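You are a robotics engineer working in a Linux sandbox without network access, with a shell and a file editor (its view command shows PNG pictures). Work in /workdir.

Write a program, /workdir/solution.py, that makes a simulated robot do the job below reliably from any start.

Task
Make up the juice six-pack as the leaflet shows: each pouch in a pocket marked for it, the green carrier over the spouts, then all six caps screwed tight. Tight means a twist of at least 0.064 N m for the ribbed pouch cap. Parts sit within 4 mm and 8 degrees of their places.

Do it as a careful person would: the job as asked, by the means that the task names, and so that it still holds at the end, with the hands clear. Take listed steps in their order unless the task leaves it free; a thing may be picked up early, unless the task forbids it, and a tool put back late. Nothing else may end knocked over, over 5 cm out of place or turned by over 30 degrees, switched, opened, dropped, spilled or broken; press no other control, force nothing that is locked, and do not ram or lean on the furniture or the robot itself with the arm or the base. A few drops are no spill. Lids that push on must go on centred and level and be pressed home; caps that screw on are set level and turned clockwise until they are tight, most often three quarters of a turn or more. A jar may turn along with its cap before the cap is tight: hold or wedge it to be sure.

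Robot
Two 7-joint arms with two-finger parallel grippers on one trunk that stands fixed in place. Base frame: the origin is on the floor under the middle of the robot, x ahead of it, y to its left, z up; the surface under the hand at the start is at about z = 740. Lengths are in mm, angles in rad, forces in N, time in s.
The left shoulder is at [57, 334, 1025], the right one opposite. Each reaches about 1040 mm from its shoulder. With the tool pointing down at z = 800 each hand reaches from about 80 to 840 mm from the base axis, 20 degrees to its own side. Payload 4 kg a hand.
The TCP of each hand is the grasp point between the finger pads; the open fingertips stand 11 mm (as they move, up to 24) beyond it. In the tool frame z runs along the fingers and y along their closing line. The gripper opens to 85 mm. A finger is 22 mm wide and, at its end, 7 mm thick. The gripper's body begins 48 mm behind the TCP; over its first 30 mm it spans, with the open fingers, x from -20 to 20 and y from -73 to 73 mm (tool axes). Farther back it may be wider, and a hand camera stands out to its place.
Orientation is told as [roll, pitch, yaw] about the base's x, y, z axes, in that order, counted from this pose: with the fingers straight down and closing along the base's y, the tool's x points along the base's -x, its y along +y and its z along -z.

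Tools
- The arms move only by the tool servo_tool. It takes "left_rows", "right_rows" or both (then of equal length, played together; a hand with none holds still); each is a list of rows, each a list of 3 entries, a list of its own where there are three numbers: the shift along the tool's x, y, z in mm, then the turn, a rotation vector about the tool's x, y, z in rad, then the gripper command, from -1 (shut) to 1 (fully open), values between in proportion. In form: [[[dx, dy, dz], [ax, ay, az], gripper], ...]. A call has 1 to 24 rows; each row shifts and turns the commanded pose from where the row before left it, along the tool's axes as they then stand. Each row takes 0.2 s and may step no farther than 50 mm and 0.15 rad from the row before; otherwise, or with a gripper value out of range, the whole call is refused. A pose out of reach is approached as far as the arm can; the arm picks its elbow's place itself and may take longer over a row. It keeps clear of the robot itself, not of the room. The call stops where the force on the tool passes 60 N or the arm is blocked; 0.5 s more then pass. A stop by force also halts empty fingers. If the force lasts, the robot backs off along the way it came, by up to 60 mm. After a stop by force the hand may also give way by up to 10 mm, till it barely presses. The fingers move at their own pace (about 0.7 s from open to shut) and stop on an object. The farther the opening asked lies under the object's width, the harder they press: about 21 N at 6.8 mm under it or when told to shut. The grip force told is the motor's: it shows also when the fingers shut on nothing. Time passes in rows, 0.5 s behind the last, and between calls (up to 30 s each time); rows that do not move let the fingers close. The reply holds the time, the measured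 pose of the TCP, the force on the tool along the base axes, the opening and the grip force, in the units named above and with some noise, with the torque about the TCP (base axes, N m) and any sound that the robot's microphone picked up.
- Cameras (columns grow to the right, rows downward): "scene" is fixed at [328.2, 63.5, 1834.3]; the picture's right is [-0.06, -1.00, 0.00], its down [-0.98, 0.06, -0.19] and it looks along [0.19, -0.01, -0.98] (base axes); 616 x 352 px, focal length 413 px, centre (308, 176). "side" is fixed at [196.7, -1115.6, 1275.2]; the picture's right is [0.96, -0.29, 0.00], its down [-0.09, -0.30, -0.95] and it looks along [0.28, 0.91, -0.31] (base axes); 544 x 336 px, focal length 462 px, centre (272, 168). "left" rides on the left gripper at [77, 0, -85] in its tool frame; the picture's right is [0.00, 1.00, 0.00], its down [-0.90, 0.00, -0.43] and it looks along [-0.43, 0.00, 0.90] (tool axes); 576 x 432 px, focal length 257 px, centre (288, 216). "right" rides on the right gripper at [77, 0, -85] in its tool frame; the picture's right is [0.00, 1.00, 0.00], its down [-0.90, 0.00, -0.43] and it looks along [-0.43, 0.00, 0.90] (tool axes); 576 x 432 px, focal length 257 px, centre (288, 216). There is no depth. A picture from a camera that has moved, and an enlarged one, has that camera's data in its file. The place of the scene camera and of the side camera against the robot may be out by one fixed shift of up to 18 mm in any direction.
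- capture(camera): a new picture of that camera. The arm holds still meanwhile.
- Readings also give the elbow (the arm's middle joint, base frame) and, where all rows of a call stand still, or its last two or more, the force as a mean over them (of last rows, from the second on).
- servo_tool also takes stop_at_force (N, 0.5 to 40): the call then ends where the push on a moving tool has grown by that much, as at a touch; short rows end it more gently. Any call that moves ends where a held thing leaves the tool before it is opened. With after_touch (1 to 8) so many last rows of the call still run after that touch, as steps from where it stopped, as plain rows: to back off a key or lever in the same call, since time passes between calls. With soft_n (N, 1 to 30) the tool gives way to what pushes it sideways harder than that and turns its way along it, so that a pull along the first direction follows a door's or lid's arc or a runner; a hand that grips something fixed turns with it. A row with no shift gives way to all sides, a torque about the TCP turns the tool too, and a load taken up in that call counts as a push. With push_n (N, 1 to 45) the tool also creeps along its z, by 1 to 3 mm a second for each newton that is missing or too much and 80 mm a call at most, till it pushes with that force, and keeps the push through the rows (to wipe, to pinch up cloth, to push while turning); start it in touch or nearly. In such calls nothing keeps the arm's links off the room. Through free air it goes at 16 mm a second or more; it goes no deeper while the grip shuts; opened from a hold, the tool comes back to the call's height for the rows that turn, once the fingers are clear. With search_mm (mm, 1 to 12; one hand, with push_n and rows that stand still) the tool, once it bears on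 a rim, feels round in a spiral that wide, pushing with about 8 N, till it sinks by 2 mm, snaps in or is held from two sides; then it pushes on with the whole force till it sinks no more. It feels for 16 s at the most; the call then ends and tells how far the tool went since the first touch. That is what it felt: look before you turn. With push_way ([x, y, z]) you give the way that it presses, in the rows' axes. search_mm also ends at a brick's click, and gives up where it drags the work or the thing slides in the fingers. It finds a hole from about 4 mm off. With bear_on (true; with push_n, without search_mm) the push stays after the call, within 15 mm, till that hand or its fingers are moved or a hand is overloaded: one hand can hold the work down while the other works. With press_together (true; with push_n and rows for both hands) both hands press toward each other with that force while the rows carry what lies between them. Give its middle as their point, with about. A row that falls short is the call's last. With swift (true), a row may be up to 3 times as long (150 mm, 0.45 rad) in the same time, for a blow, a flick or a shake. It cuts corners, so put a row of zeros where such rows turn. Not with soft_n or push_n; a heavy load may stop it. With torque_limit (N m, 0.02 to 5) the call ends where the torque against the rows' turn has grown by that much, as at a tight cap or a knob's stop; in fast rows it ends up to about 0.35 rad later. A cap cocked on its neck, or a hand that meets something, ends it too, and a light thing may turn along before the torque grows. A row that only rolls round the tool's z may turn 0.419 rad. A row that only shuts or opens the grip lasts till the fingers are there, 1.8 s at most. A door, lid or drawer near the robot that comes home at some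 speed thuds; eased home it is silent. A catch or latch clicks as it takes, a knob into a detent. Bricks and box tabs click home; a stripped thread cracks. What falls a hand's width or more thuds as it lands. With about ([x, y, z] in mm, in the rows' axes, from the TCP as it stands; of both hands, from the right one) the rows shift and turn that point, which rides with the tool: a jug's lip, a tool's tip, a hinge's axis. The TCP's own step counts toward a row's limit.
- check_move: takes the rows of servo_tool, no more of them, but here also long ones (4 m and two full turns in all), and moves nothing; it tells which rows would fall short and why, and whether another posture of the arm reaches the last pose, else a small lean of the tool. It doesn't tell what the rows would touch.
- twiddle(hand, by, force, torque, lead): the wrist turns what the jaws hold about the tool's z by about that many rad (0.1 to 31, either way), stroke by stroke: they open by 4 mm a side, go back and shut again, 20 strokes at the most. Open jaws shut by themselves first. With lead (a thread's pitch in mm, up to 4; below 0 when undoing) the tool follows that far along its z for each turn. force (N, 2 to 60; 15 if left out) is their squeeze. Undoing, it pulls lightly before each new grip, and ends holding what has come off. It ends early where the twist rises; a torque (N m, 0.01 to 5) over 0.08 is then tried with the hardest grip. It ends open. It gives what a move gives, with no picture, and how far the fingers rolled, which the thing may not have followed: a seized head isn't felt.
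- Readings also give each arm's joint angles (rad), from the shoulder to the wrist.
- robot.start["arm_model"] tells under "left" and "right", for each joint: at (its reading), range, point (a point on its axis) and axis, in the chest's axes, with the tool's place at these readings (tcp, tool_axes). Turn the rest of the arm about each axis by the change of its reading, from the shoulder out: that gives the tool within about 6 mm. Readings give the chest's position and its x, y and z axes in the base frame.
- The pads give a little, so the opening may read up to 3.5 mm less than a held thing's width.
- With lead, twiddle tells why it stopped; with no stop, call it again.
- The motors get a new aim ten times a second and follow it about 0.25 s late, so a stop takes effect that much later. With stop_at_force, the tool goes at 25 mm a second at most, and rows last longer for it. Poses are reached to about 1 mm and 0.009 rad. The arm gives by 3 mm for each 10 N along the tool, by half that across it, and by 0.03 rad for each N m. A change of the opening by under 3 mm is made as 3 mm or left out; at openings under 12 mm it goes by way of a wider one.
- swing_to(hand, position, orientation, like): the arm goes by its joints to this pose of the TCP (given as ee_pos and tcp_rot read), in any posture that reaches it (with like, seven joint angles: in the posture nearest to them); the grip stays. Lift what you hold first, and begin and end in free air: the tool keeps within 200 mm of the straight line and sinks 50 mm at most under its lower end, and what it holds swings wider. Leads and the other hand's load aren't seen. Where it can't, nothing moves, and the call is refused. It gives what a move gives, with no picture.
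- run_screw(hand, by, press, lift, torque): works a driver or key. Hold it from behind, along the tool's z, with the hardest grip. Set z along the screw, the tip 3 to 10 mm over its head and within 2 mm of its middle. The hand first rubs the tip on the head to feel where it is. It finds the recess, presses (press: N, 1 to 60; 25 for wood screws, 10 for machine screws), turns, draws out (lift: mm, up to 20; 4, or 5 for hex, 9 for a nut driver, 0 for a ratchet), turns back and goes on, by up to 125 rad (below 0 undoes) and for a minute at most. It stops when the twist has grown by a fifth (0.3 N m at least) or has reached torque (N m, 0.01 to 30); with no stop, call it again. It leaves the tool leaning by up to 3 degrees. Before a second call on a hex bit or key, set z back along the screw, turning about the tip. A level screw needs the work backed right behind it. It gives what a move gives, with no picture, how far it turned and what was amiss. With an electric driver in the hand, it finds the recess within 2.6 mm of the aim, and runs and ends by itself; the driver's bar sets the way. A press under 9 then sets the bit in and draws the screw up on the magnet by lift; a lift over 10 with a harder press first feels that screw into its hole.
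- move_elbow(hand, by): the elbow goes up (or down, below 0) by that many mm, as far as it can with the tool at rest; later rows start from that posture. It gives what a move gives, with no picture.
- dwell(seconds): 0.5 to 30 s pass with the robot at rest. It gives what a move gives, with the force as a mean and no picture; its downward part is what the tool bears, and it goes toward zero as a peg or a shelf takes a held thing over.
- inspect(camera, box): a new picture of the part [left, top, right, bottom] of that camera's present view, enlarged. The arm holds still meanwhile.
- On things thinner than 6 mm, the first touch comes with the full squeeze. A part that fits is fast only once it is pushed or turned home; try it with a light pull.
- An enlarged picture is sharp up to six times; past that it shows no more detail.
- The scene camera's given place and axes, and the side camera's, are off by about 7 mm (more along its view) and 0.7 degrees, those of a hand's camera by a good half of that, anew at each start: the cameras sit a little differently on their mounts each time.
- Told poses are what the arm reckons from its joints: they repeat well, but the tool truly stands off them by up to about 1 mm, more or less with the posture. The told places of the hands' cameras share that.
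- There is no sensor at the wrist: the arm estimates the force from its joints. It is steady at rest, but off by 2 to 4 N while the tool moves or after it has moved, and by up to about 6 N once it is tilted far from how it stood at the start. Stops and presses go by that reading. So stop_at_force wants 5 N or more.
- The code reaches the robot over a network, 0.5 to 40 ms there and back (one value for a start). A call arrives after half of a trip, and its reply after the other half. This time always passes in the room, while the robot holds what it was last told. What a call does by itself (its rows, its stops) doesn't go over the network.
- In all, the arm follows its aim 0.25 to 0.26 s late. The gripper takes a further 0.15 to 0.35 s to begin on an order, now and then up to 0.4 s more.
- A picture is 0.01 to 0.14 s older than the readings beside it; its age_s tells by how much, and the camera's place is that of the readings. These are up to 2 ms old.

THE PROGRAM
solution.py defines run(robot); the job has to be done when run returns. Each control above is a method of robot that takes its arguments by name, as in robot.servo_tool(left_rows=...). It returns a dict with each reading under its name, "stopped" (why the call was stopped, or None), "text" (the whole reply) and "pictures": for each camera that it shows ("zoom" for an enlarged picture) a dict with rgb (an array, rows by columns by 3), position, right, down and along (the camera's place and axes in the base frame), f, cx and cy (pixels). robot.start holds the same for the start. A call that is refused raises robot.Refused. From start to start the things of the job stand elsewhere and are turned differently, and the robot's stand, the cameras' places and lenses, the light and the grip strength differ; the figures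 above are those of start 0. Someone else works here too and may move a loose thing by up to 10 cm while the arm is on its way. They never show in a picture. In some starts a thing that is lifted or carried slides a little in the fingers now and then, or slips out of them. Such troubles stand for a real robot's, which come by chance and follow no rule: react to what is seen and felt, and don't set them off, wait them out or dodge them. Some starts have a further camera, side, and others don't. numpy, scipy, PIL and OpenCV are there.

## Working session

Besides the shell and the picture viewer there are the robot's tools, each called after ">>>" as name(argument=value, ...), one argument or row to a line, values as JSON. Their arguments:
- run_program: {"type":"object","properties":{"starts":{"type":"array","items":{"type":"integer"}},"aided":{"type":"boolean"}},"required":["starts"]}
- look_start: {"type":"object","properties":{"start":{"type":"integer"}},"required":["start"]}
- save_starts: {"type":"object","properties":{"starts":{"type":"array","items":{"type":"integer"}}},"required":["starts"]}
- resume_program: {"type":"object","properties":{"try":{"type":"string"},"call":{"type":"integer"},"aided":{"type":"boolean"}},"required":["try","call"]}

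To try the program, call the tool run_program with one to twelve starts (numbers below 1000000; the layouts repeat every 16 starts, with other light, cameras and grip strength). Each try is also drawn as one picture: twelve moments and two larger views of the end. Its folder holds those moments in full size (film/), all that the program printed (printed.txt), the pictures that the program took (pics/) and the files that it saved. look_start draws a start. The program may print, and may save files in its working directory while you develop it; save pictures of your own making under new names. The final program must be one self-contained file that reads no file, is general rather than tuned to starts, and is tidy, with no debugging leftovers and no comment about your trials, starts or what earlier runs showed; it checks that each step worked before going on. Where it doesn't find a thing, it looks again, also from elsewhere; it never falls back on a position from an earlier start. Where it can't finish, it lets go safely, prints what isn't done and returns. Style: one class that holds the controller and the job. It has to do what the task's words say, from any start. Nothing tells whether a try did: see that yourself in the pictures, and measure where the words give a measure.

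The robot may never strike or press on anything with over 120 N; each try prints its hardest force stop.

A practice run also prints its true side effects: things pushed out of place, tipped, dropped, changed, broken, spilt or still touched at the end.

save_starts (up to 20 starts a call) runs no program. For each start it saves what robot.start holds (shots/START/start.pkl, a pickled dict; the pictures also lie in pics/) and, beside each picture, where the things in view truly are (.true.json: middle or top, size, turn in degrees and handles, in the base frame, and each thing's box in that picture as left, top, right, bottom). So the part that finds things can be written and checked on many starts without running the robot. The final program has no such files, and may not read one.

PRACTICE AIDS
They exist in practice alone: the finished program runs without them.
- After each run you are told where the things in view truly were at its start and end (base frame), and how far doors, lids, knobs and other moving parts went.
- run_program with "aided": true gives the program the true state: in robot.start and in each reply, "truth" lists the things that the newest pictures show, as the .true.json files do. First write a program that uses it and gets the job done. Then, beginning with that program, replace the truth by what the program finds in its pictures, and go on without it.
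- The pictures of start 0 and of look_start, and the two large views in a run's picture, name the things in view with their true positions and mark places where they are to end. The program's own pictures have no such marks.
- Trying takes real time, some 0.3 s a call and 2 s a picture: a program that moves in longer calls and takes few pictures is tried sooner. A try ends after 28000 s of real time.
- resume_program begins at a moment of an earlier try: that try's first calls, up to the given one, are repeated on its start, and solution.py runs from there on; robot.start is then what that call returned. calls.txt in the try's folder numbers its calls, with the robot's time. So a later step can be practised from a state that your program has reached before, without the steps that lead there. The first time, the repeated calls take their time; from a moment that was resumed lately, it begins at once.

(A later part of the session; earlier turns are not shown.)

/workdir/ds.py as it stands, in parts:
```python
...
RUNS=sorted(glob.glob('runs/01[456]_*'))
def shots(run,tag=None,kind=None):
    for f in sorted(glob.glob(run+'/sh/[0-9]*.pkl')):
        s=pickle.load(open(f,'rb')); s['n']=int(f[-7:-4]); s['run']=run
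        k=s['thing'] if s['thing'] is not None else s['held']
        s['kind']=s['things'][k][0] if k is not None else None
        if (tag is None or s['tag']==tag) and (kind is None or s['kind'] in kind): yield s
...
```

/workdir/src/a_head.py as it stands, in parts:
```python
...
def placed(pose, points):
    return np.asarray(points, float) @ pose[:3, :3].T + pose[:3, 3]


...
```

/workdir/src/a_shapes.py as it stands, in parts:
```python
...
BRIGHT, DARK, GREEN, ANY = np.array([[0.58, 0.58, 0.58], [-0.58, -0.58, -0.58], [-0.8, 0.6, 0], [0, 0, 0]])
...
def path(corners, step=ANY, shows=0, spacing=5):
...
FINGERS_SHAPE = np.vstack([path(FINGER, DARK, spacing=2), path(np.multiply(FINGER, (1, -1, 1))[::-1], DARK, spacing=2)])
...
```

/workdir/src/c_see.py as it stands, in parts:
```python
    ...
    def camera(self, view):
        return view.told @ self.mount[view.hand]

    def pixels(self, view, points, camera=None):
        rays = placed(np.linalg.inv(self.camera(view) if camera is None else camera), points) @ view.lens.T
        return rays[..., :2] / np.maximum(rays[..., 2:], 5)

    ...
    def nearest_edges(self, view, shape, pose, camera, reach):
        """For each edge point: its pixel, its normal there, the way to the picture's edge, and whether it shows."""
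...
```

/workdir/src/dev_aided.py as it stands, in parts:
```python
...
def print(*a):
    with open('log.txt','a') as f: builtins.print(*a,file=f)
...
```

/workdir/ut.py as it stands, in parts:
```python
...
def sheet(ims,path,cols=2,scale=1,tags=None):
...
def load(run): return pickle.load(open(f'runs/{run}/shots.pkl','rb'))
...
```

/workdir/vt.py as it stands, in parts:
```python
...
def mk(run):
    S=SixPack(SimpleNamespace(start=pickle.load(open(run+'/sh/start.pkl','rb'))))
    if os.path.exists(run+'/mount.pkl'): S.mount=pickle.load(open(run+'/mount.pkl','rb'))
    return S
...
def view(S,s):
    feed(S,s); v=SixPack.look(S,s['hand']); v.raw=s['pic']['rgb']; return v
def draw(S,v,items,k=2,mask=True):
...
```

```bash
cd /workdir && cat src/dev_aided.py ds.py vt.py t1.py t2.py t3.py ut.py sl.sh; nproc; free -g
```

```text
import pickle, builtins, traceback, os
def print(*a):
    with open('log.txt','a') as f: builtins.print(*a,file=f)
KINDS={'pouch jig':'jig','pouch carrier':'carrier','ribbed pouch cap':'cap','uncapped kale pouch':'kale','uncapped carrot pouch':'carrot'}
HALF={'jig':22,'carrier':21.5,'cap':9.5,'kale':62,'carrot':62}
r1=lambda v:np.round(np.asarray(v,float),1).tolist()
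def tpose(t):
    k=KINDS[t['name']]
    return standing(*t['centre'][:2],t['foot_top_z'][0] if t['tilt']<2 else t['centre'][2]-HALF[k],0 if k=='cap' else np.radians(t['yaw']))
class Dev(SixPack):
    n=0; emax=0; target=None
    def play(self,hand,steps,**o):
        ok=super().play(hand,steps,**o)
        self.emax=max(self.emax,self.now['left_elbow'][1])
        with open('arm.txt','a') as f: builtins.print(hand,self.now['time'],*self.now[hand+'_ee_pos'],*self.now[hand+'_tcp_rot'],*self.now[hand+'_elbow'],*self.now[hand+'_joint angles'],file=f)
        if not ok and not o: print('  !play',hand,self.now['time'],self.now['stopped'],r1(self.now[hand+'_ee_pos']),r1(steps[-1][0][:3,3]),r1(self.now[hand+'_force']),self.now[hand+'_opening'])
        if 'sound' in self.now['text'] or 'heard' in self.now['text']: print('  SOUND',[l for l in self.now['text'].split('\n') if 'sound' in l or 'heard' in l])
        return ok
    def shot(self,hand,tag,thing=None):
        r=self.robot.capture(camera=hand); self.n+=1
        os.makedirs('sh',exist_ok=True)
        idx=lambda t:next((i for i,o in enumerate(self.things) if o is t),None)
        pickle.dump(dict(tag=tag,hand=hand,pic=r['pictures'][hand],truth=r['truth'],tool=self.tool(hand),opening=self.now[hand+'_opening'],grip=self.grip[hand],
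            things=[(t.kind,t.pose,t.seat is not None) for t in self.things],thing=idx(thing),held=idx(self.held[hand]),target=idx(self.target),time=self.now['time']),open(f'sh/{self.n:03d}.pkl','wb'))
        return [t for t in r['truth'] if t['name'] in KINDS]
    def calibrate(self):
        os.makedirs('sh',exist_ok=True); pickle.dump(self.robot.start,open('sh/start.pkl','wb'))
        self.wall=490
    def survey(self):
        T=[]
        for hand in SIDES:
            self.take_turn(hand); self.opening[hand]=85
            for x,lean in ((440,0),(640,25)):
                self.travel(hand,frame((x,SIDES[hand]*220,self.table+320))@leaning(0,np.radians(lean)))
                for t in self.shot(hand,'survey'):
                    if not any(o['centre']==t['centre'] for o in T): T.append(t)
        self.wall=max([490]+[t['centre'][1]+100 for t in T])
        keep=[t for t in self.things if t.seat is not None]
        if self.jig is None: self.jig=SimpleNamespace(kind='jig',seat=0,pose=None); keep.append(self.jig); self.carrier=SimpleNamespace(kind='carrier',seat=None,pose=None)
        for t in T:
            k=KINDS[t['name']]; p=tpose(t)
            if t['tilt']>3: print('  TILTED',t)
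            if k=='jig':
                if self.jig.pose is not None and apart(p,self.jig.pose)>3: print('  JIG MOVED',r1(self.jig.pose[:2,3]),t)
                self.jig.pose=p
            elif k=='carrier':
                if self.carrier.seat is None: self.carrier.pose=p; keep.append(self.carrier)
            elif p[2,3]<750: keep.append(SimpleNamespace(kind=k,seat=None,pose=p))
        self.things=keep; self.columns=FLAVOURS
        ys=np.arange(-700,700,10.); c=self.carrier.pose if self.back is None else None
        if self.back is None: self.back=(ys,np.where(ys>self.jig.pose[1,3]-40,max(800,c[0,3]+110),900 ))
        print('survey',self.now['time'],len(keep),'elbow',self.emax)
    def nearest(self,T,kind,pose):
        c=[t for t in T if KINDS[t['name']]==kind]
        return min(c,key=lambda t:np.linalg.norm(tpose(t)[:3,3]-pose[:3,3])) if c else None
    def locate(self,hand,thing):
        t=self.nearest(self.shot(hand,'locate',thing),thing.kind,thing.pose); p=tpose(t); d=p[:3,3]-thing.pose[:3,3]
        dy=wrapped(2*(yaw_of(p)-yaw_of(thing.pose)))/2
        if np.linalg.norm(d)>1.5 or thing.seat is not None or t['tilt']>1: print('  loc',self.n,thing.kind,'seat' if thing.seat is not None else '',r1(d),r1(np.degrees(dy)),'tilt',t['tilt'])
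        if np.linalg.norm(d)>20 or t['tilt']>8: return False
        if thing.seat is None: thing.pose=standing(*p[:3,3],yaw_of(thing.pose)+dy)
        return True
    def sight(self,hand):
        T=self.shot(hand,'sight'); th=self.held[hand]; b=self.tool(hand)@np.linalg.inv(self.grip[hand])
        t=self.nearest(T,th.kind,b); d=np.array(t['centre'])-placed(b,(0,0,HALF[th.kind]))
        dy=0 if th.kind=='cap' else np.degrees(wrapped(2*(np.radians(t['yaw'])-yaw_of(b)))/2)
        print('  inhand',self.n,th.kind,hand[0],'lean',round(np.degrees(np.arccos(-self.grip[hand][2,2]))),'d(tool)',r1(d@self.tool(hand)[:3,:3]),'dz',r1(d[2]),'yaw',r1(dy),'tilt',t['tilt'],'op',self.now[hand+'_opening'],self.now[hand+'_finger_force'])
        j=self.nearest(T,'jig',self.jig.pose)
        if j and apart(tpose(j),self.jig.pose)>3: print('  JIG MOVED',j); self.jig.pose=tpose(j)
        if np.linalg.norm(d)>2 and t['tilt']<3: self.grip[hand]=np.linalg.inv(frame(d)@b)@self.tool(hand)
        return True
    def lower(self,hand,goal):
        s=super().lower(hand,goal)
        if self.held[hand] or s>0: print('  lower',r1(s),r1(self.now[hand+'_force']),(self.now['stopped'] or '')[:40])
        if self.held[hand]: self.shot(hand,'down')
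        return s
    def take(self,thing,plan):
        ok=super().take(thing,plan); hand=plan.hand
        print('take',thing.kind,hand,r1(thing.pose[:2,3]),'cost',r1(plan.cost),ok,self.now['time'],self.now[hand+'_opening'])
        if self.held[hand]: self.shot(hand,'lifted')
        return ok
    screwed=0
    def screw(self,pouch):
        self.screwed+=1
        if self.screwed==2: return super().screw(pouch)
        self.locate(self.at_work,next(c for c in self.seated('cap') if c.seat is pouch)); return True
    def tuck_elbow(self,hand):
        e=self.now[hand+'_elbow']; super().tuck_elbow(hand)
        if e[1]>self.wall-95: print('  tuck',e,self.now[hand+'_elbow'],self.wall)
    def park(self,hand):
        t=self.now['time']; super().park(hand)
        if t<20 or self.now['stopped']: print('  park',hand,t,self.now['time'],self.now[hand+'_joint angles'],self.now['stopped'])
    def free_spot(self):
        c=[standing(x,y,self.table) for x in range(380,500,20) for y in range(0,320,20)]
        return max(c,key=lambda s:min(min(apart(s,t.pose)-(140 if t.kind in('jig','carrier') else 20) for t in self.things),90)-abs(s[1,3]-200)/20)
    def twiddled(self,hand,start,cap):
        d=wrapped(yaw_of(start)-yaw_of(self.tool(hand)))
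        print('  tw',r1(np.degrees(np.arccos(-start[2,2]))),round(d,2),self.now.get('fingers rolled'),self.now.get('strokes'),(self.now['stopped'] or '')[:40])
        return bool(self.now['stopped']) and abs(self.now['fingers rolled'])<0.08
def run(robot):
    d=Dev(robot)
    try: d.run()
    except Exception: print(traceback.format_exc())
    print('end',d.now['time'],'elbow',d.emax)
import pickle,glob,numpy as np,cv2
from ut import sheet
RUNS=sorted(glob.glob('runs/01[456]_*'))
def shots(run,tag=None,kind=None):
    for f in sorted(glob.glob(run+'/sh/[0-9]*.pkl')):
        s=pickle.load(open(f,'rb')); s['n']=int(f[-7:-4]); s['run']=run
        k=s['thing'] if s['thing'] is not None else s['held']
        s['kind']=s['things'][k][0] if k is not None else None
        if (tag is None or s['tag']==tag) and (kind is None or s['kind'] in kind): yield s
def one(run,n): return next(s for s in shots(run) if s['n']==n)
from ds import *
import os,sys,time
exec(''.join(open('src/'+f).read() for f in ('a_head.py','a_shapes.py','b_ctrl.py','c_see.py','d_job.py')))
np.set_printoptions(precision=2,suppress=True,linewidth=170)
KINDS={'pouch jig':'jig','pouch carrier':'carrier','ribbed pouch cap':'cap','uncapped kale pouch':'kale','uncapped carrot pouch':'carrot'}
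def tpose(t):
    k=KINDS[t['name']]
    return standing(*t['centre'][:2],t['foot_top_z'][0],0 if k=='cap' else np.radians(t['yaw']))
def tthings(s,*kinds): return [tpose(t) for t in s['truth'] if KINDS.get(t['name']) in kinds]
def mk(run):
    S=SixPack(SimpleNamespace(start=pickle.load(open(run+'/sh/start.pkl','rb'))))
    if os.path.exists(run+'/mount.pkl'): S.mount=pickle.load(open(run+'/mount.pkl','rb'))
    return S
def feed(S,s):
    h=s['hand']; S.robot.capture=lambda camera:{'pictures':{h:s['pic']}}
    S.now={h+'_ee_pos':s['tool'][:3,3],h+'_tcp_rot':Rotation.from_matrix(s['tool'][:3,:3]@np.diag([-1,1,-1])).as_euler('xyz'),h+'_opening':s['opening']}
def view(S,s):
    feed(S,s); v=SixPack.look(S,s['hand']); v.raw=s['pic']['rgb']; return v
def draw(S,v,items,k=2,mask=True):
    im=cv2.resize(v.raw if hasattr(v,'raw') else v.rgb.astype(np.uint8),None,fx=k,fy=k,interpolation=cv2.INTER_CUBIC)
    if mask:
        for c in cv2.findContours(cv2.resize(v.clear,None,fx=k,fy=k,interpolation=cv2.INTER_NEAREST),cv2.RETR_LIST,cv2.CHAIN_APPROX_NONE)[0]: cv2.drawContours(im,[c],-1,(0,255,255),1)
    for shape,pose in items:
        p,n,w,sh=S.nearest_edges(v,shape,pose,S.camera(v),2)
        for q,ww,ss in zip(p,w,sh):
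            if ss: cv2.circle(im,tuple(np.round(((q+.5)*k-.5)*16).astype(int).tolist()),12,(0,0,255) if abs(ww)<1 else (255,0,0),-1,cv2.LINE_AA,4)
    return im
def m6(M): return np.r_[M[:3,3],np.degrees(turn_of(M))]
from vt import *
# reference mounts: jig outline + carrier + caps with the true poses, many views
ims=[]
for run in RUNS:
    if run.endswith('015_start13'): continue
    if os.path.exists(run+'/mount.pkl'): os.remove(run+'/mount.pkl')
    S=mk(run); A=list(shots(run)); out=[]
    for h in SIDES:
        sv=[view(S,s) for s in A[:4] if s['hand']==h]
        x,sh=S.fit(lambda x:[(v,FINGERS_SHAPE,v.tool,v.told@frame(x[:3],x[3:])) for v in sv],[4,4,4,1e-4,1e-4,1e-4],(20,12,6,3,2))
        S.mount[h]=frame(x[:3],x[3:]); out.append((x[:3].copy(),round(sh,2)))
    print(run[5:],out)
    if len(ims)<6:
        for s in (A[1],A[3],A[14])[:3 if len(ims)==0 else 1]:
            v=view(S,s); ims.append(draw(S,v,[(FINGERS_SHAPE,v.tool)]*(s['tag']=='survey'))[400:,100:1050])
sheet(ims,'v/a.png',2,0.85)
from vt import *
for run in RUNS:
    if run.endswith('015_start13'): continue
    if os.path.exists(run+'/mount.pkl'): os.remove(run+'/mount.pkl')
    S=mk(run); A=list(shots(run)); out=[]
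    for h in SIDES:
        sv=[view(S,s) for s in A[:4] if s['hand']==h]
        x,sh=S.fit(lambda x:[(v,FINGERS_SHAPE,v.tool,v.told@frame(x[:3],x[3:])) for v in sv],[4,4,4,1e-4,1e-4,1e-4],(20,12,6,3,2))
        S.mount[h]=M0=frame(x[:3],x[3:])
        B=[s for s in A if s['hand']==h and s['tag'] in('survey','locate')]; V=[view(S,s) for s in B]
        jig=[p for s in A[:4] for p in tthings(s,'jig')][0]; car=[p for s in A[:4] for p in tthings(s,'carrier')][0]
        T=[]
        for s,v in zip(B,V):
            if tthings(s,'jig'): T.append((v,JIG_SHAPE,0))
            if any(apart(p,car)<1 for p in tthings(s,'carrier')): T.append((v,CARRIER_SHAPE,1))
            for p in tthings(s,'cap'):
                if p[2,3]<742: T.append((v,CAP_SHAPE[:32:2],p))
            if s['tag']=='locate' and s['kind'] in FLAVOURS:
                p=min(tthings(s,s['kind']),key=lambda p:apart(p,s['things'][s['thing']][1])); T.append((v,FLANGE_SHAPE,p))
        def terms(x):
            M=M0@frame(x[:3],x[3:6]); P=[jig@standing(x[6],x[7],0,x[8]),car@standing(x[9],x[10],0,x[11])]; E=frame(x[12:15])
            return [(v,sh,P[k] if isinstance(k,int) else k,E@v.told@M) for v,sh,k in T]
        x,sh=S.fit(terms,[3,3,3,.01,.01,.01,.03,.03,.003,.03,.03,.003,.3,.3,.3],(6,4,3,2))
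        S.mount[h]=M0@frame(x[:3],x[3:6]); print(run[5:],h[0],m6(S.mount[h]),x[12:15],round(sh,2))
    pickle.dump(S.mount,open(run+'/mount.pkl','wb'))
from vt import *
R={}
def add(name,S,v,shape,pose,reach=4,cam=None):
    p,n,w,sh=S.nearest_edges(v,shape,pose,S.camera(v),reach)
    d=np.linalg.norm(placed(pose,shape[:,:3])-S.camera(v)[:3,3],axis=1)
    R.setdefault(name,[]).append(np.where(sh,w,np.nan))
for run in RUNS:
    if run.endswith('015_start13'): continue
    S=mk(run); A=list(shots(run))
    for s in A:
        v=view(S,s)
        if s['tag']=='survey' and s['n'] in(2,4): add('fing',S,v,FINGERS_SHAPE,v.tool,8)
        if s['tag']=='locate':
            k,P,seat=s['things'][s['thing']]
            if seat: continue
            sh={'cap':CAP_SHAPE,'carrier':CARRIER_SHAPE}.get(k,FLANGE_SHAPE)
            P,_=S.refine([v],sh,P,(2,2,0),(0,0,.02*(k=='carrier')))
            if k!='carrier': P=frame(P[:3,3],(0,0,S.heading(s['hand'],v.tool)))
            add(k if k not in FLAVOURS else 'flange',S,v,sh,P)
            if k in FLAVOURS: add('spout',S,v,SPOUT_SHAPE,P,3)
import warnings; warnings.simplefilter('ignore')
np.set_printoptions(precision=1)
for k,a in R.items():
    a=np.array(a); f=np.where(np.isfinite(a),a,np.nan); m=np.nanmedian(f,0); sd=1.48*np.nanmedian(abs(f-m),0)
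    if k=='carrier':
        n=len(m)//2
        for o in(0,n): print('holes',np.nanmedian(m[o:o+96].reshape(6,16),0),'outline',[np.nanmedian(c).round(1) for c in np.array_split(m[o+96:o+n],4)],np.nanmedian(sd[o:o+96]),np.nanmedian(sd[o+96:o+n]))
    else: print(k,'\n',m[::2 if k!='fing' else 1],'\n',sd[::2])
import cv2,numpy as np,pickle
def sheet(ims,path,cols=2,scale=1,tags=None):
    h=max(i.shape[0] for i in ims); w=max(i.shape[1] for i in ims); out=[]
    for k,im in enumerate(ims):
        if im.ndim==2: im=np.dstack([im]*3)
        im=cv2.copyMakeBorder(np.ascontiguousarray(im).astype(np.uint8),0,h-im.shape[0],0,w-im.shape[1],cv2.BORDER_CONSTANT)
        if scale!=1: im=cv2.resize(im,None,fx=scale,fy=scale,interpolation=cv2.INTER_AREA if scale<1 else cv2.INTER_CUBIC)
        if tags: cv2.putText(im,str(tags[k]),(4,16),0,0.5,(255,255,0),1)
        out.append(im)
    while len(out)%cols: out.append(np.zeros_like(out[0]))
    cv2.imwrite(path,np.vstack([np.hstack(out[i:i+cols]) for i in range(0,len(out),cols)])[...,::-1])
def load(run): return pickle.load(open(f'runs/{run}/shots.pkl','rb'))
from scipy.spatial.transform import Rotation as Rot
from scipy.optimize import least_squares
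from scipy import ndimage as ndi
def cam(pic,m=np.zeros(6)):
    A=np.array([pic['right'],pic['down'],pic['along']]).T
    u,_,vt=np.linalg.svd(A); A=u@vt
    return np.array(pic['position'])+A@m[:3], A@Rot.from_rotvec(m[3:6]).as_matrix()
def proj(pic,P,m=np.zeros(6)):
    c,A=cam(pic,m); q=(np.asarray(P,float)-c)@A
    return q[...,:2]/q[...,2:]*pic['f']+[pic['cx']-.5,pic['cy']-.5]
def back(pic,uv,z,m=np.zeros(6)):
    c,A=cam(pic,m); uv=np.asarray(uv,float)
    d=np.concatenate([(uv-[pic['cx']-.5,pic['cy']-.5])/pic['f'],np.ones(uv.shape[:-1]+(1,))],-1)@A.T
    return c+d*((z-c[2])/d[...,2:])
def rect(pic,c,yaw,z,half,res,m=np.zeros(6)):
    a=np.radians(yaw); ex=np.array([np.cos(a),np.sin(a),0]); ey=np.array([-np.sin(a),np.cos(a),0])
    xs=np.arange(-half[0],half[0]+1e-6,res); ys=np.arange(half[1],-half[1]-1e-6,-res)
    P=np.array([c[0],c[1],z])+xs[None,:,None]*ex+ys[:,None,None]*ey
    uv=proj(pic,P,m).astype(np.float32)
    return cv2.remap(pic['rgb'],uv[...,0],uv[...,1],cv2.INTER_CUBIC)
# show only unusual lines
python3 - "$@" <<'PY'
import sys,re
for r in sys.argv[1:]:
    print('==',r)
    for l in open(f'runs/{r}/log.txt'):
        l=l.rstrip()
        if l.startswith('take') and ' True ' in l: continue
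        if l.startswith('  lower 0.0'): continue
        if l.startswith('  tw') and '0.035 2' in l: continue
        m=re.match(r'  (loc|inhand).*?\[(.*?)\].*tilt (\d+)',l)
        if m and max(abs(float(v)) for v in m[2].split(','))<2.3 and int(m[3])<2: continue
        print(l[:200])
PY
2
               total        used        free      shared  buff/cache   available
Mem:               3           0           2           0           1           3
Swap:              0           0           0
```

```bash
cd /workdir && cat > q.py <<'E'
from ds import *
ims=[]
for run in RUNS[:3]:
    for s in list(shots(run))[:4]: ims.append(s['pic']['rgb'])
sheet(ims,'v/a.png',4,0.8)
E
python3 q.py; python3 -c "
import pickle
s=pickle.load(open('shots/3/start.pkl','rb')); print(s.keys()); print({k:(v['rgb'].shape,v.keys()) for k,v in s['pictures'].items()})"
```

```text
dict_keys(['stopped', 'text', 'time', 'left_ee_pos', 'left_tcp_rot', 'left_force', 'left_moment', 'left_opening', 'left_finger_force', 'left_joint angles', 'left_elbow', 'right_ee_pos', 'right_tcp_rot', 'right_force', 'right_moment', 'right_opening', 'right_finger_force', 'right_joint angles', 'right_elbow', 'chest position', 'chest axes', 'pictures', 'arm_model'])
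{'scene': ((352, 616, 3), dict_keys(['position', 'right', 'down', 'along', 'f', 'cx', 'cy', 'age_s', 'rgb'])), 'right': ((432, 576, 3), dict_keys(['position', 'right', 'down', 'along', 'f', 'cx', 'cy', 'age_s', 'rgb'])), 'left': ((432, 576, 3), dict_keys(['position', 'right', 'down', 'along', 'f', 'cx', 'cy', 'age_s', 'rgb'])), 'side': ((336, 544, 3), dict_keys(['position', 'right', 'down', 'along', 'f', 'cx', 'cy', 'age_s', 'rgb']))}
```

View /workdir/v/a.png

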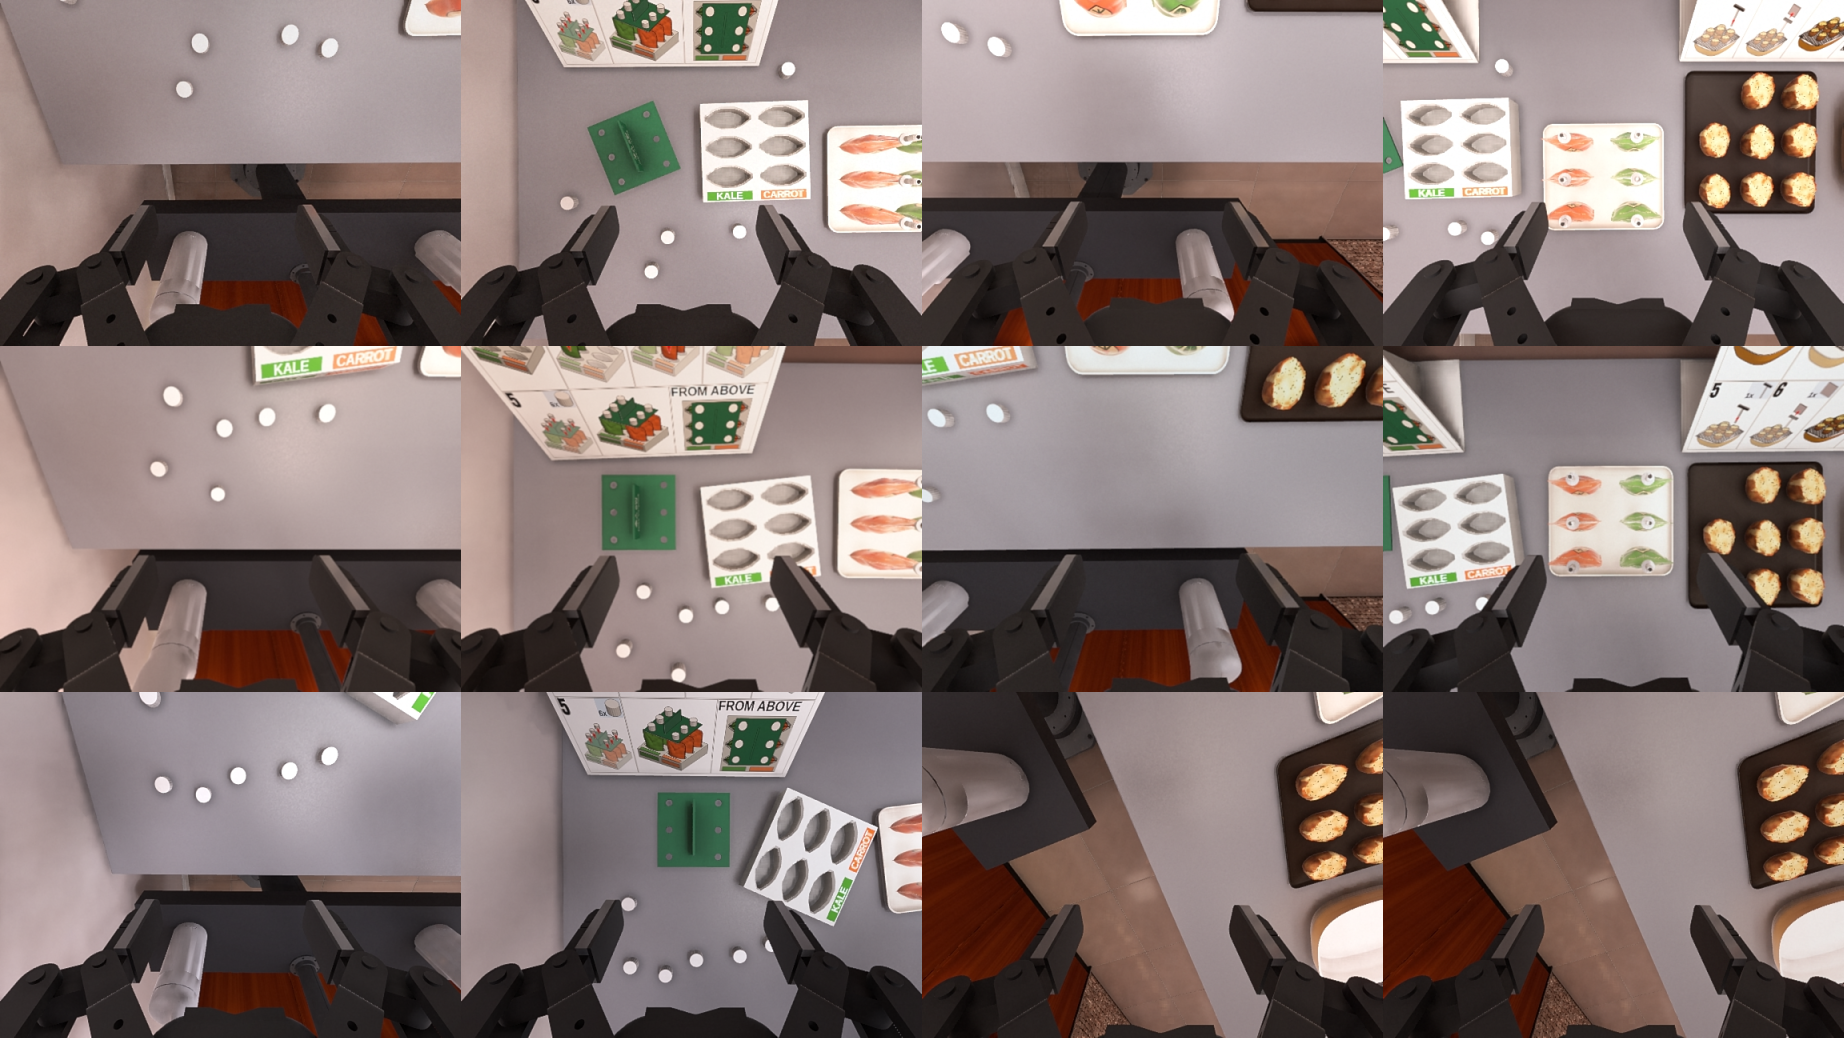

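View /workdir/start0/pics/000_scene.png

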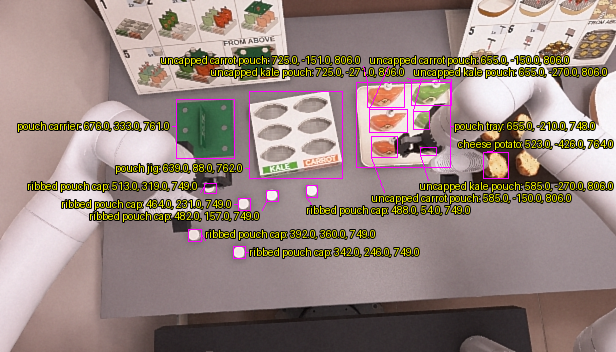

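```bash
cd /workdir && cat > q.py <<'E'
from vt import *
ims=[]
for run in [RUNS[i] for i in (0,1,3,5,8,11)]:
    S=mk(run); A=list(shots(run))
    s=A[1] if len(ims)%2 else A[3]
    v=view(S,s); k=6
    im=draw(S,v,[(FINGERS_SHAPE,v.tool)],k=k,mask=False)
    c=S.pixels(v,placed(v.tool,[(0,-46,0)]))[0]
    x,y=(c*k).astype(int)
    ims.append(im[y-300:y+280,x-330:x+270])
sheet(ims,'v/a.png',3,1)
E
python3 q.py
```

```text
(no output)
```

View /workdir/v/a.png

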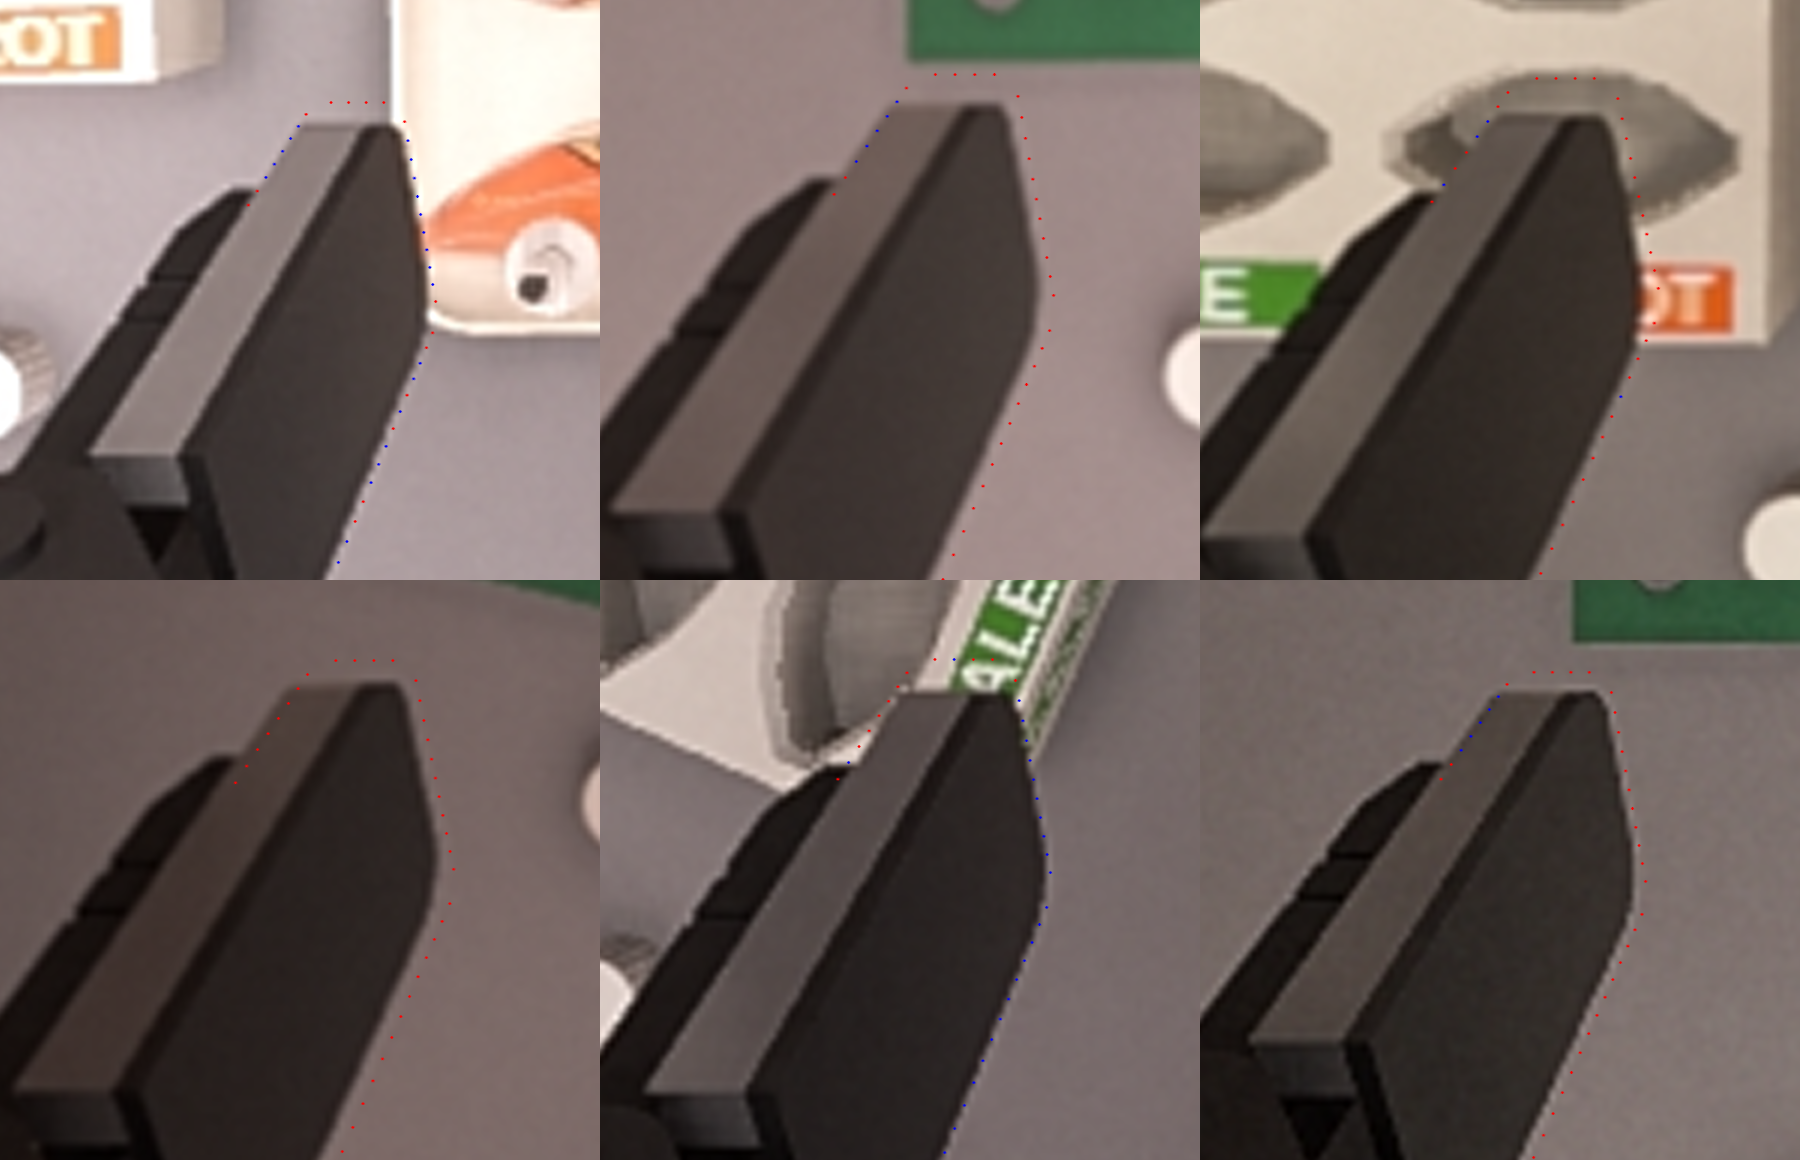

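>>> save_starts(
  starts=[16,17,18,19,20,21,22,23,24,25,26,27,28,29,30,31],
)

```text
shots/16: start.pkl, pics/000_scene.true.json, pics/000_right.true.json, pics/000_left.true.json, pics/000_side.true.json
shots/17: start.pkl, pics/000_scene.true.json, pics/000_right.true.json, pics/000_left.true.json, pics/000_side.true.json
shots/18: start.pkl, pics/000_scene.true.json, pics/000_right.true.json, pics/000_left.true.json, pics/000_side.true.json
shots/19: start.pkl, pics/000_scene.true.json, pics/000_right.true.json, pics/000_left.true.json, pics/000_side.true.json
shots/20: start.pkl, pics/000_scene.true.json, pics/000_right.true.json, pics/000_left.true.json, pics/000_side.true.json
shots/21: start.pkl, pics/000_scene.true.json, pics/000_right.true.json, pics/000_left.true.json, pics/000_side.true.json
shots/22: start.pkl, pics/000_scene.true.json, pics/000_right.true.json, pics/000_left.true.json, pics/000_side.true.json
shots/23: start.pkl, pics/000_scene.true.json, pics/000_right.true.json, pics/000_left.true.json, pics/000_side.true.json
shots/24: start.pkl, pics/000_scene.true.json, pics/000_right.true.json, pics/000_left.true.json, pics/000_side.true.json
shots/25: start.pkl, pics/000_scene.true.json, pics/000_right.true.json, pics/000_left.true.json, pics/000_side.true.json
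shots/26: start.pkl, pics/000_scene.true.json, pics/000_right.true.json, pics/000_left.true.json, pics/000_side.true.json
shots/27: start.pkl, pics/000_scene.true.json, pics/000_right.true.json, pics/000_left.true.json, pics/000_side.true.json
shots/28: start.pkl, pics/000_scene.true.json, pics/000_right.true.json, pics/000_left.true.json, pics/000_side.true.json
shots/29: start.pkl, pics/000_scene.true.json, pics/000_right.true.json, pics/000_left.true.json, pics/000_side.true.json
shots/30: start.pkl, pics/000_scene.true.json, pics/000_right.true.json, pics/000_left.true.json, pics/000_side.true.json
shots/31: start.pkl, pics/000_scene.true.json, pics/000_right.true.json, pics/000_left.true.json, pics/000_side.true.json
```

```bash
cd /workdir && cat > q.py <<'E'
import json,pickle,numpy as np
for k in list(range(0,4))+list(range(16,32)):
    T=json.load(open(f'shots/{k}/pics/000_scene.true.json')); T=T if isinstance(T,list) else T.get('things',T)
    s=pickle.load(open(f'shots/{k}/start.pkl','rb'))
    d={}
    for t in T: d.setdefault(t['name'],[]).append(t)
    f=lambda n:[(t['centre'],t['yaw']) for t in d.get(n,[])][:1]
    print(k,f('pouch jig'),f('pouch carrier'),f('pouch tray'),np.round(s['chest position']),np.round(s['left_ee_pos']),round(s['pictures']['left']['f']),round(s['pictures']['right']['f']),s['pictures']['left']['rgb'].shape[:2])
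E
python3 q.py
```

```text
0 [([639.0, 88.0, 762.0], -83.0)] [([676.0, 333.0, 761.0], -89.0)] [([655.0, -210.0, 748.0], -90.0)] [   0.    0. 1025.] [ 468.  275. 1036.] 257 257 (432, 576)
1 [([705.0, 91.0, 762.0], -88.0)] [([718.0, 343.0, 761.0], -68.0)] [([649.0, -198.0, 748.0], -89.0)] [   0.    0. 1025.] [ 487.  241. 1072.] 257 257 (432, 576)
2 [([621.0, 2.0, 762.0], -91.0)] [([696.0, 228.0, 761.0], -88.0)] [([561.0, -300.0, 748.0], -88.0)] [   0.   -0. 1025.] [ 440.  132. 1091.] 257 257 (432, 576)
3 [([602.0, 74.0, 762.0], -91.0)] [([690.0, 314.0, 761.0], -89.0)] [([648.0, -202.0, 748.0], -91.0)] [  -0.    0. 1025.] [ 409.  210. 1097.] 257 257 (432, 576)
16 [([639.0, 88.0, 762.0], -83.0)] [([676.0, 333.0, 761.0], -89.0)] [([655.0, -210.0, 748.0], -90.0)] [   0.   -0. 1025.] [ 511.  184. 1040.] 257 257 (432, 576)
17 [([705.0, 92.0, 762.0], -88.0)] [([718.0, 343.0, 761.0], -68.0)] [([649.0, -197.0, 748.0], -89.0)] [   0.    0. 1025.] [ 422.  183. 1086.] 257 257 (432, 576)
18 [([621.0, 2.0, 762.0], -91.0)] [([696.0, 228.0, 761.0], -88.0)] [([561.0, -300.0, 748.0], -88.0)] [  -0.   -0. 1025.] [ 438.  142. 1083.] 257 257 (432, 576)
19 [([602.0, 74.0, 762.0], -91.0)] [([690.0, 314.0, 761.0], -89.0)] [([648.0, -202.0, 748.0], -91.0)] [  -0.   -0. 1025.] [ 499.  379. 1037.] 257 257 (432, 576)
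20 [([672.0, 87.0, 762.0], 83.0)] [([736.0, 311.0, 761.0], -87.0)] [] [  -0.   -0. 1025.] [ 454.  299. 1025.] 257 257 (432, 576)
21 [([636.0, 48.0, 762.0], -79.0)] [([745.0, 332.0, 761.0], -95.0)] [] [   0.   -0. 1025.] [ 404.  220. 1094.] 257 257 (432, 576)
22 [([651.0, -8.0, 762.0], -92.0)] [([599.0, 253.0, 761.0], -85.0)] [([530.0, -289.0, 748.0], -86.0)] [   0.   -0. 1025.] [ 445.  116. 1060.] 257 257 (432, 576)
23 [([609.0, 31.0, 762.0], 85.0)] [([687.0, 244.0, 761.0], -91.0)] [([575.0, -261.0, 748.0], -90.0)] [  -0.    0. 1025.] [ 510.  189. 1029.] 257 257 (432, 576)
24 [([562.0, 159.0, 762.0], 177.0)] [([666.0, 375.0, 761.0], 85.0)] [] [   0.   -0. 1025.] [532. 365. 996.] 257 257 (432, 576)
25 [([632.0, -37.0, 762.0], -88.0)] [([623.0, 269.0, 761.0], -85.0)] [([578.0, -320.0, 748.0], -90.0)] [   0.    0. 1025.] [ 527.  132. 1027.] 257 257 (432, 576)
26 [([636.0, 19.0, 762.0], -94.0)] [([672.0, 307.0, 761.0], -104.0)] [([710.0, -245.0, 748.0], -88.0)] [   0.    0. 1025.] [ 417.  194. 1097.] 257 257 (432, 576)
27 [([617.0, 39.0, 762.0], -25.0)] [([673.0, 276.0, 761.0], -90.0)] [] [   0.   -0. 1025.] [ 536.  326. 1001.] 257 257 (432, 576)
28 [([597.0, 80.0, 762.0], -92.0)] [([687.0, 315.0, 761.0], -90.0)] [([604.0, -199.0, 748.0], -96.0)] [  -0.    0. 1025.] [ 428.  167. 1096.] 257 257 (432, 576)
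29 [([678.0, -14.0, 762.0], -23.0)] [([737.0, 215.0, 761.0], -90.0)] [] [   0.    0. 1025.] [ 440.  135. 1048.] 257 257 (432, 576)
30 [([660.0, 65.0, 762.0], -92.0)] [([670.0, 308.0, 761.0], -87.0)] [([660.0, -207.0, 748.0], -89.0)] [  -0.    0. 1025.] [ 489.  236. 1067.] 257 257 (432, 576)
31 [([616.0, 98.0, 762.0], -90.0)] [([643.0, 331.0, 761.0], -91.0)] [([672.0, -202.0, 748.0], -88.0)] [   0.    0. 1025.] [ 495.  225. 1065.] 257 257 (432, 576)
```

```bash
cd /workdir && cat > q.py <<'E'
from vt import *
RR=[r for r in RUNS if not r.endswith('015_start13')]
def FS(p):
    a=path([(11,49.5+p[0],-3),(11,49.5+p[0],6)],DARK,spacing=2)
    b=path([(11,49,7.3+p[1]),(11,42.8,7.3+p[1])],DARK,spacing=1)
    c=path([(9,42.5+p[2],11),(-9,42.5+p[3],11)],DARK,spacing=2)
    d=path([(-11,42.5+p[4],7),(-11,42.5+p[5],-20)],DARK,spacing=2)
    return [a,b,c,d]
R=[]
for run in RR:
    S=mk(run); A=list(shots(run))[:4]
    for s in A:
        v=view(S,s); v.clear[:]=1; row=[]
        for sh in FS(np.zeros(6)):
            m=sh.copy(); m[:,1]*=-1; m[:,3]*=-1; m[:,5]*=-1
            row.append([np.where(np.isfinite(w:=S.nearest_edges(v,q,v.tool,S.camera(v),4)[2]),w,np.nan) for q in (sh,m)])
        R.append(row)
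        if s['n'] in (2,4) : print(run[5:],s['hand'][0],s['opening'],np.array([[np.nanmedian(x) for x in r] for r in row]).ravel())
for k in range(4): print(np.nanmedian([r[k] for r in R],0))
E
python3 q.py 2>/dev/null
```

```text
014_start1 l 85.2 [0.14 0.14 0.1  0.1  1.15 0.93 0.8  0.81]
014_start1 r 85.2 [ 3.27 -0.02  1.17 -0.99 -0.22  0.62  0.3   0.98]
015_start0 l 85.2 [ 0.95 -0.83 -0.9  -0.19  0.18  1.93  0.42  1.93]
015_start0 r 85.2 [-1.58 -2.56 -2.64 -0.2    nan  3.37 -2.07  3.47]
015_start2 l 85.2 [-2.58  0.09  0.42  0.21  1.72  1.37  1.12  0.92]
015_start2 r 85.2 [ 1.55 -0.11  1.03  0.6   0.74  2.1  -0.1   1.13]
015_start6 l 85.2 [ 0.67 -0.28  0.5   1.    1.64  2.12  0.97  1.64]
015_start6 r 85.2 [-0.19  2.5   0.48 -1.03  2.46 -0.6   2.03 -1.21]
016_start10 l 85.3 [ 0.71 -1.76 -1.67 -1.11 -0.46  2.1   0.1   2.78]
016_start10 r 85.3 [ 0.62 -0.06  0.02 -0.41  1.6   1.54  1.32  1.32]
016_start11 l 85.2 [0.71 1.44 1.79 1.28 1.43 0.78 0.9  0.15]
016_start11 r 85.2 [ 1.26  1.4  -0.39  0.29  0.35  0.52  0.21  0.23]
016_start12 l 85.2 [-1.96  0.48 -1.02 -0.63  3.06 -0.05  3.2   0.14]
016_start12 r 85.2 [ 2.46  0.2   0.57 -0.84  0.33  0.54  0.62  0.59]
016_start13 l 85.3 [-0.78  1.9   0.43  0.88  1.47 -0.4   1.41 -0.82]
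016_start13 r 85.3 [ 1.3   1.19 -1.49  0.06  0.03  0.31 -0.11  0.23]
016_start14 l 85.1 [ 1.92 -0.56 -0.49  0.1  -0.46  1.89 -0.55  1.81]
016_start14 r 85.1 [-2.97  0.85  2.   -0.18 -1.67  0.59  0.11  0.57]
016_start15 l 85.3 [-1.    0.28  0.53  2.09 -0.98  1.77 -1.35  1.24]
016_start15 r 85.3 [ 0.99 -0.04  2.37  0.87 -3.15  1.65 -0.01  0.79]
016_start3 l 85.2 [ 0.98 -0.97 -1.5  -1.33 -0.64  1.18  0.    1.87]
016_start3 r 85.2 [-2.12  0.05  2.49 -1.08   nan  0.18  0.49  0.57]
016_start4 l 85.1 [ 1.31  2.21  1.21  0.63  1.62  0.36  0.8  -0.56]
016_start4 r 85.1 [-0.64 -1.51  1.43 -1.42 -1.94  0.93 -0.88  1.83]
016_start5 l 85.2 [-0.    4.1   1.17  2.4   3.29 -1.09  2.5  -2.52]
016_start5 r 85.2 [-1.2   1.84 -2.95  0.25  0.37  0.1   0.15 -0.58]
016_start7 l 85.3 [ 0.67 -0.06  0.33 -0.03  1.13  1.08  0.82  1.31]
016_start7 r 85.3 [ 0.29 -0.44 -1.22 -1.45 -0.17  0.9   0.15  1.6 ]
016_start8 l 85.1 [ 1.74  1.93  1.95  2.86  1.84  1.09  0.18 -0.2 ]
016_start8 r 85.1 [  nan  2.55  1.44  1.98  0.96  0.22 -0.38 -0.93]
016_start9 l 85.3 [0.49 0.08 0.01 0.06 0.49 1.21 0.49 1.08]
016_start9 r 85.3 [-0.36  3.76  0.61  1.57  3.49 -0.98  2.12 -2.19]
[[-1.97  0.3   0.73  0.65]
 [-1.6   0.31  0.22  0.2 ]]
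[[0.07 0.04 0.1  0.18 0.71 0.43]
 [0.1  0.09 0.07 0.15 0.2  0.28]]
[[1.02 0.59 0.3  0.58 0.38 0.56 0.46 0.44 0.58]
 [1.01 0.78 0.66 0.64 0.72 0.89 0.8  0.81 1.06]]
[[0.37 0.33 0.27 0.28 0.29 0.24 0.28 0.27 0.25 0.28 0.2  0.37 0.31 0.36]
 [0.64 0.53 0.68 0.61 0.57 0.73 0.88 0.74 0.74 0.88 0.57 0.71 0.81 0.85]]
```

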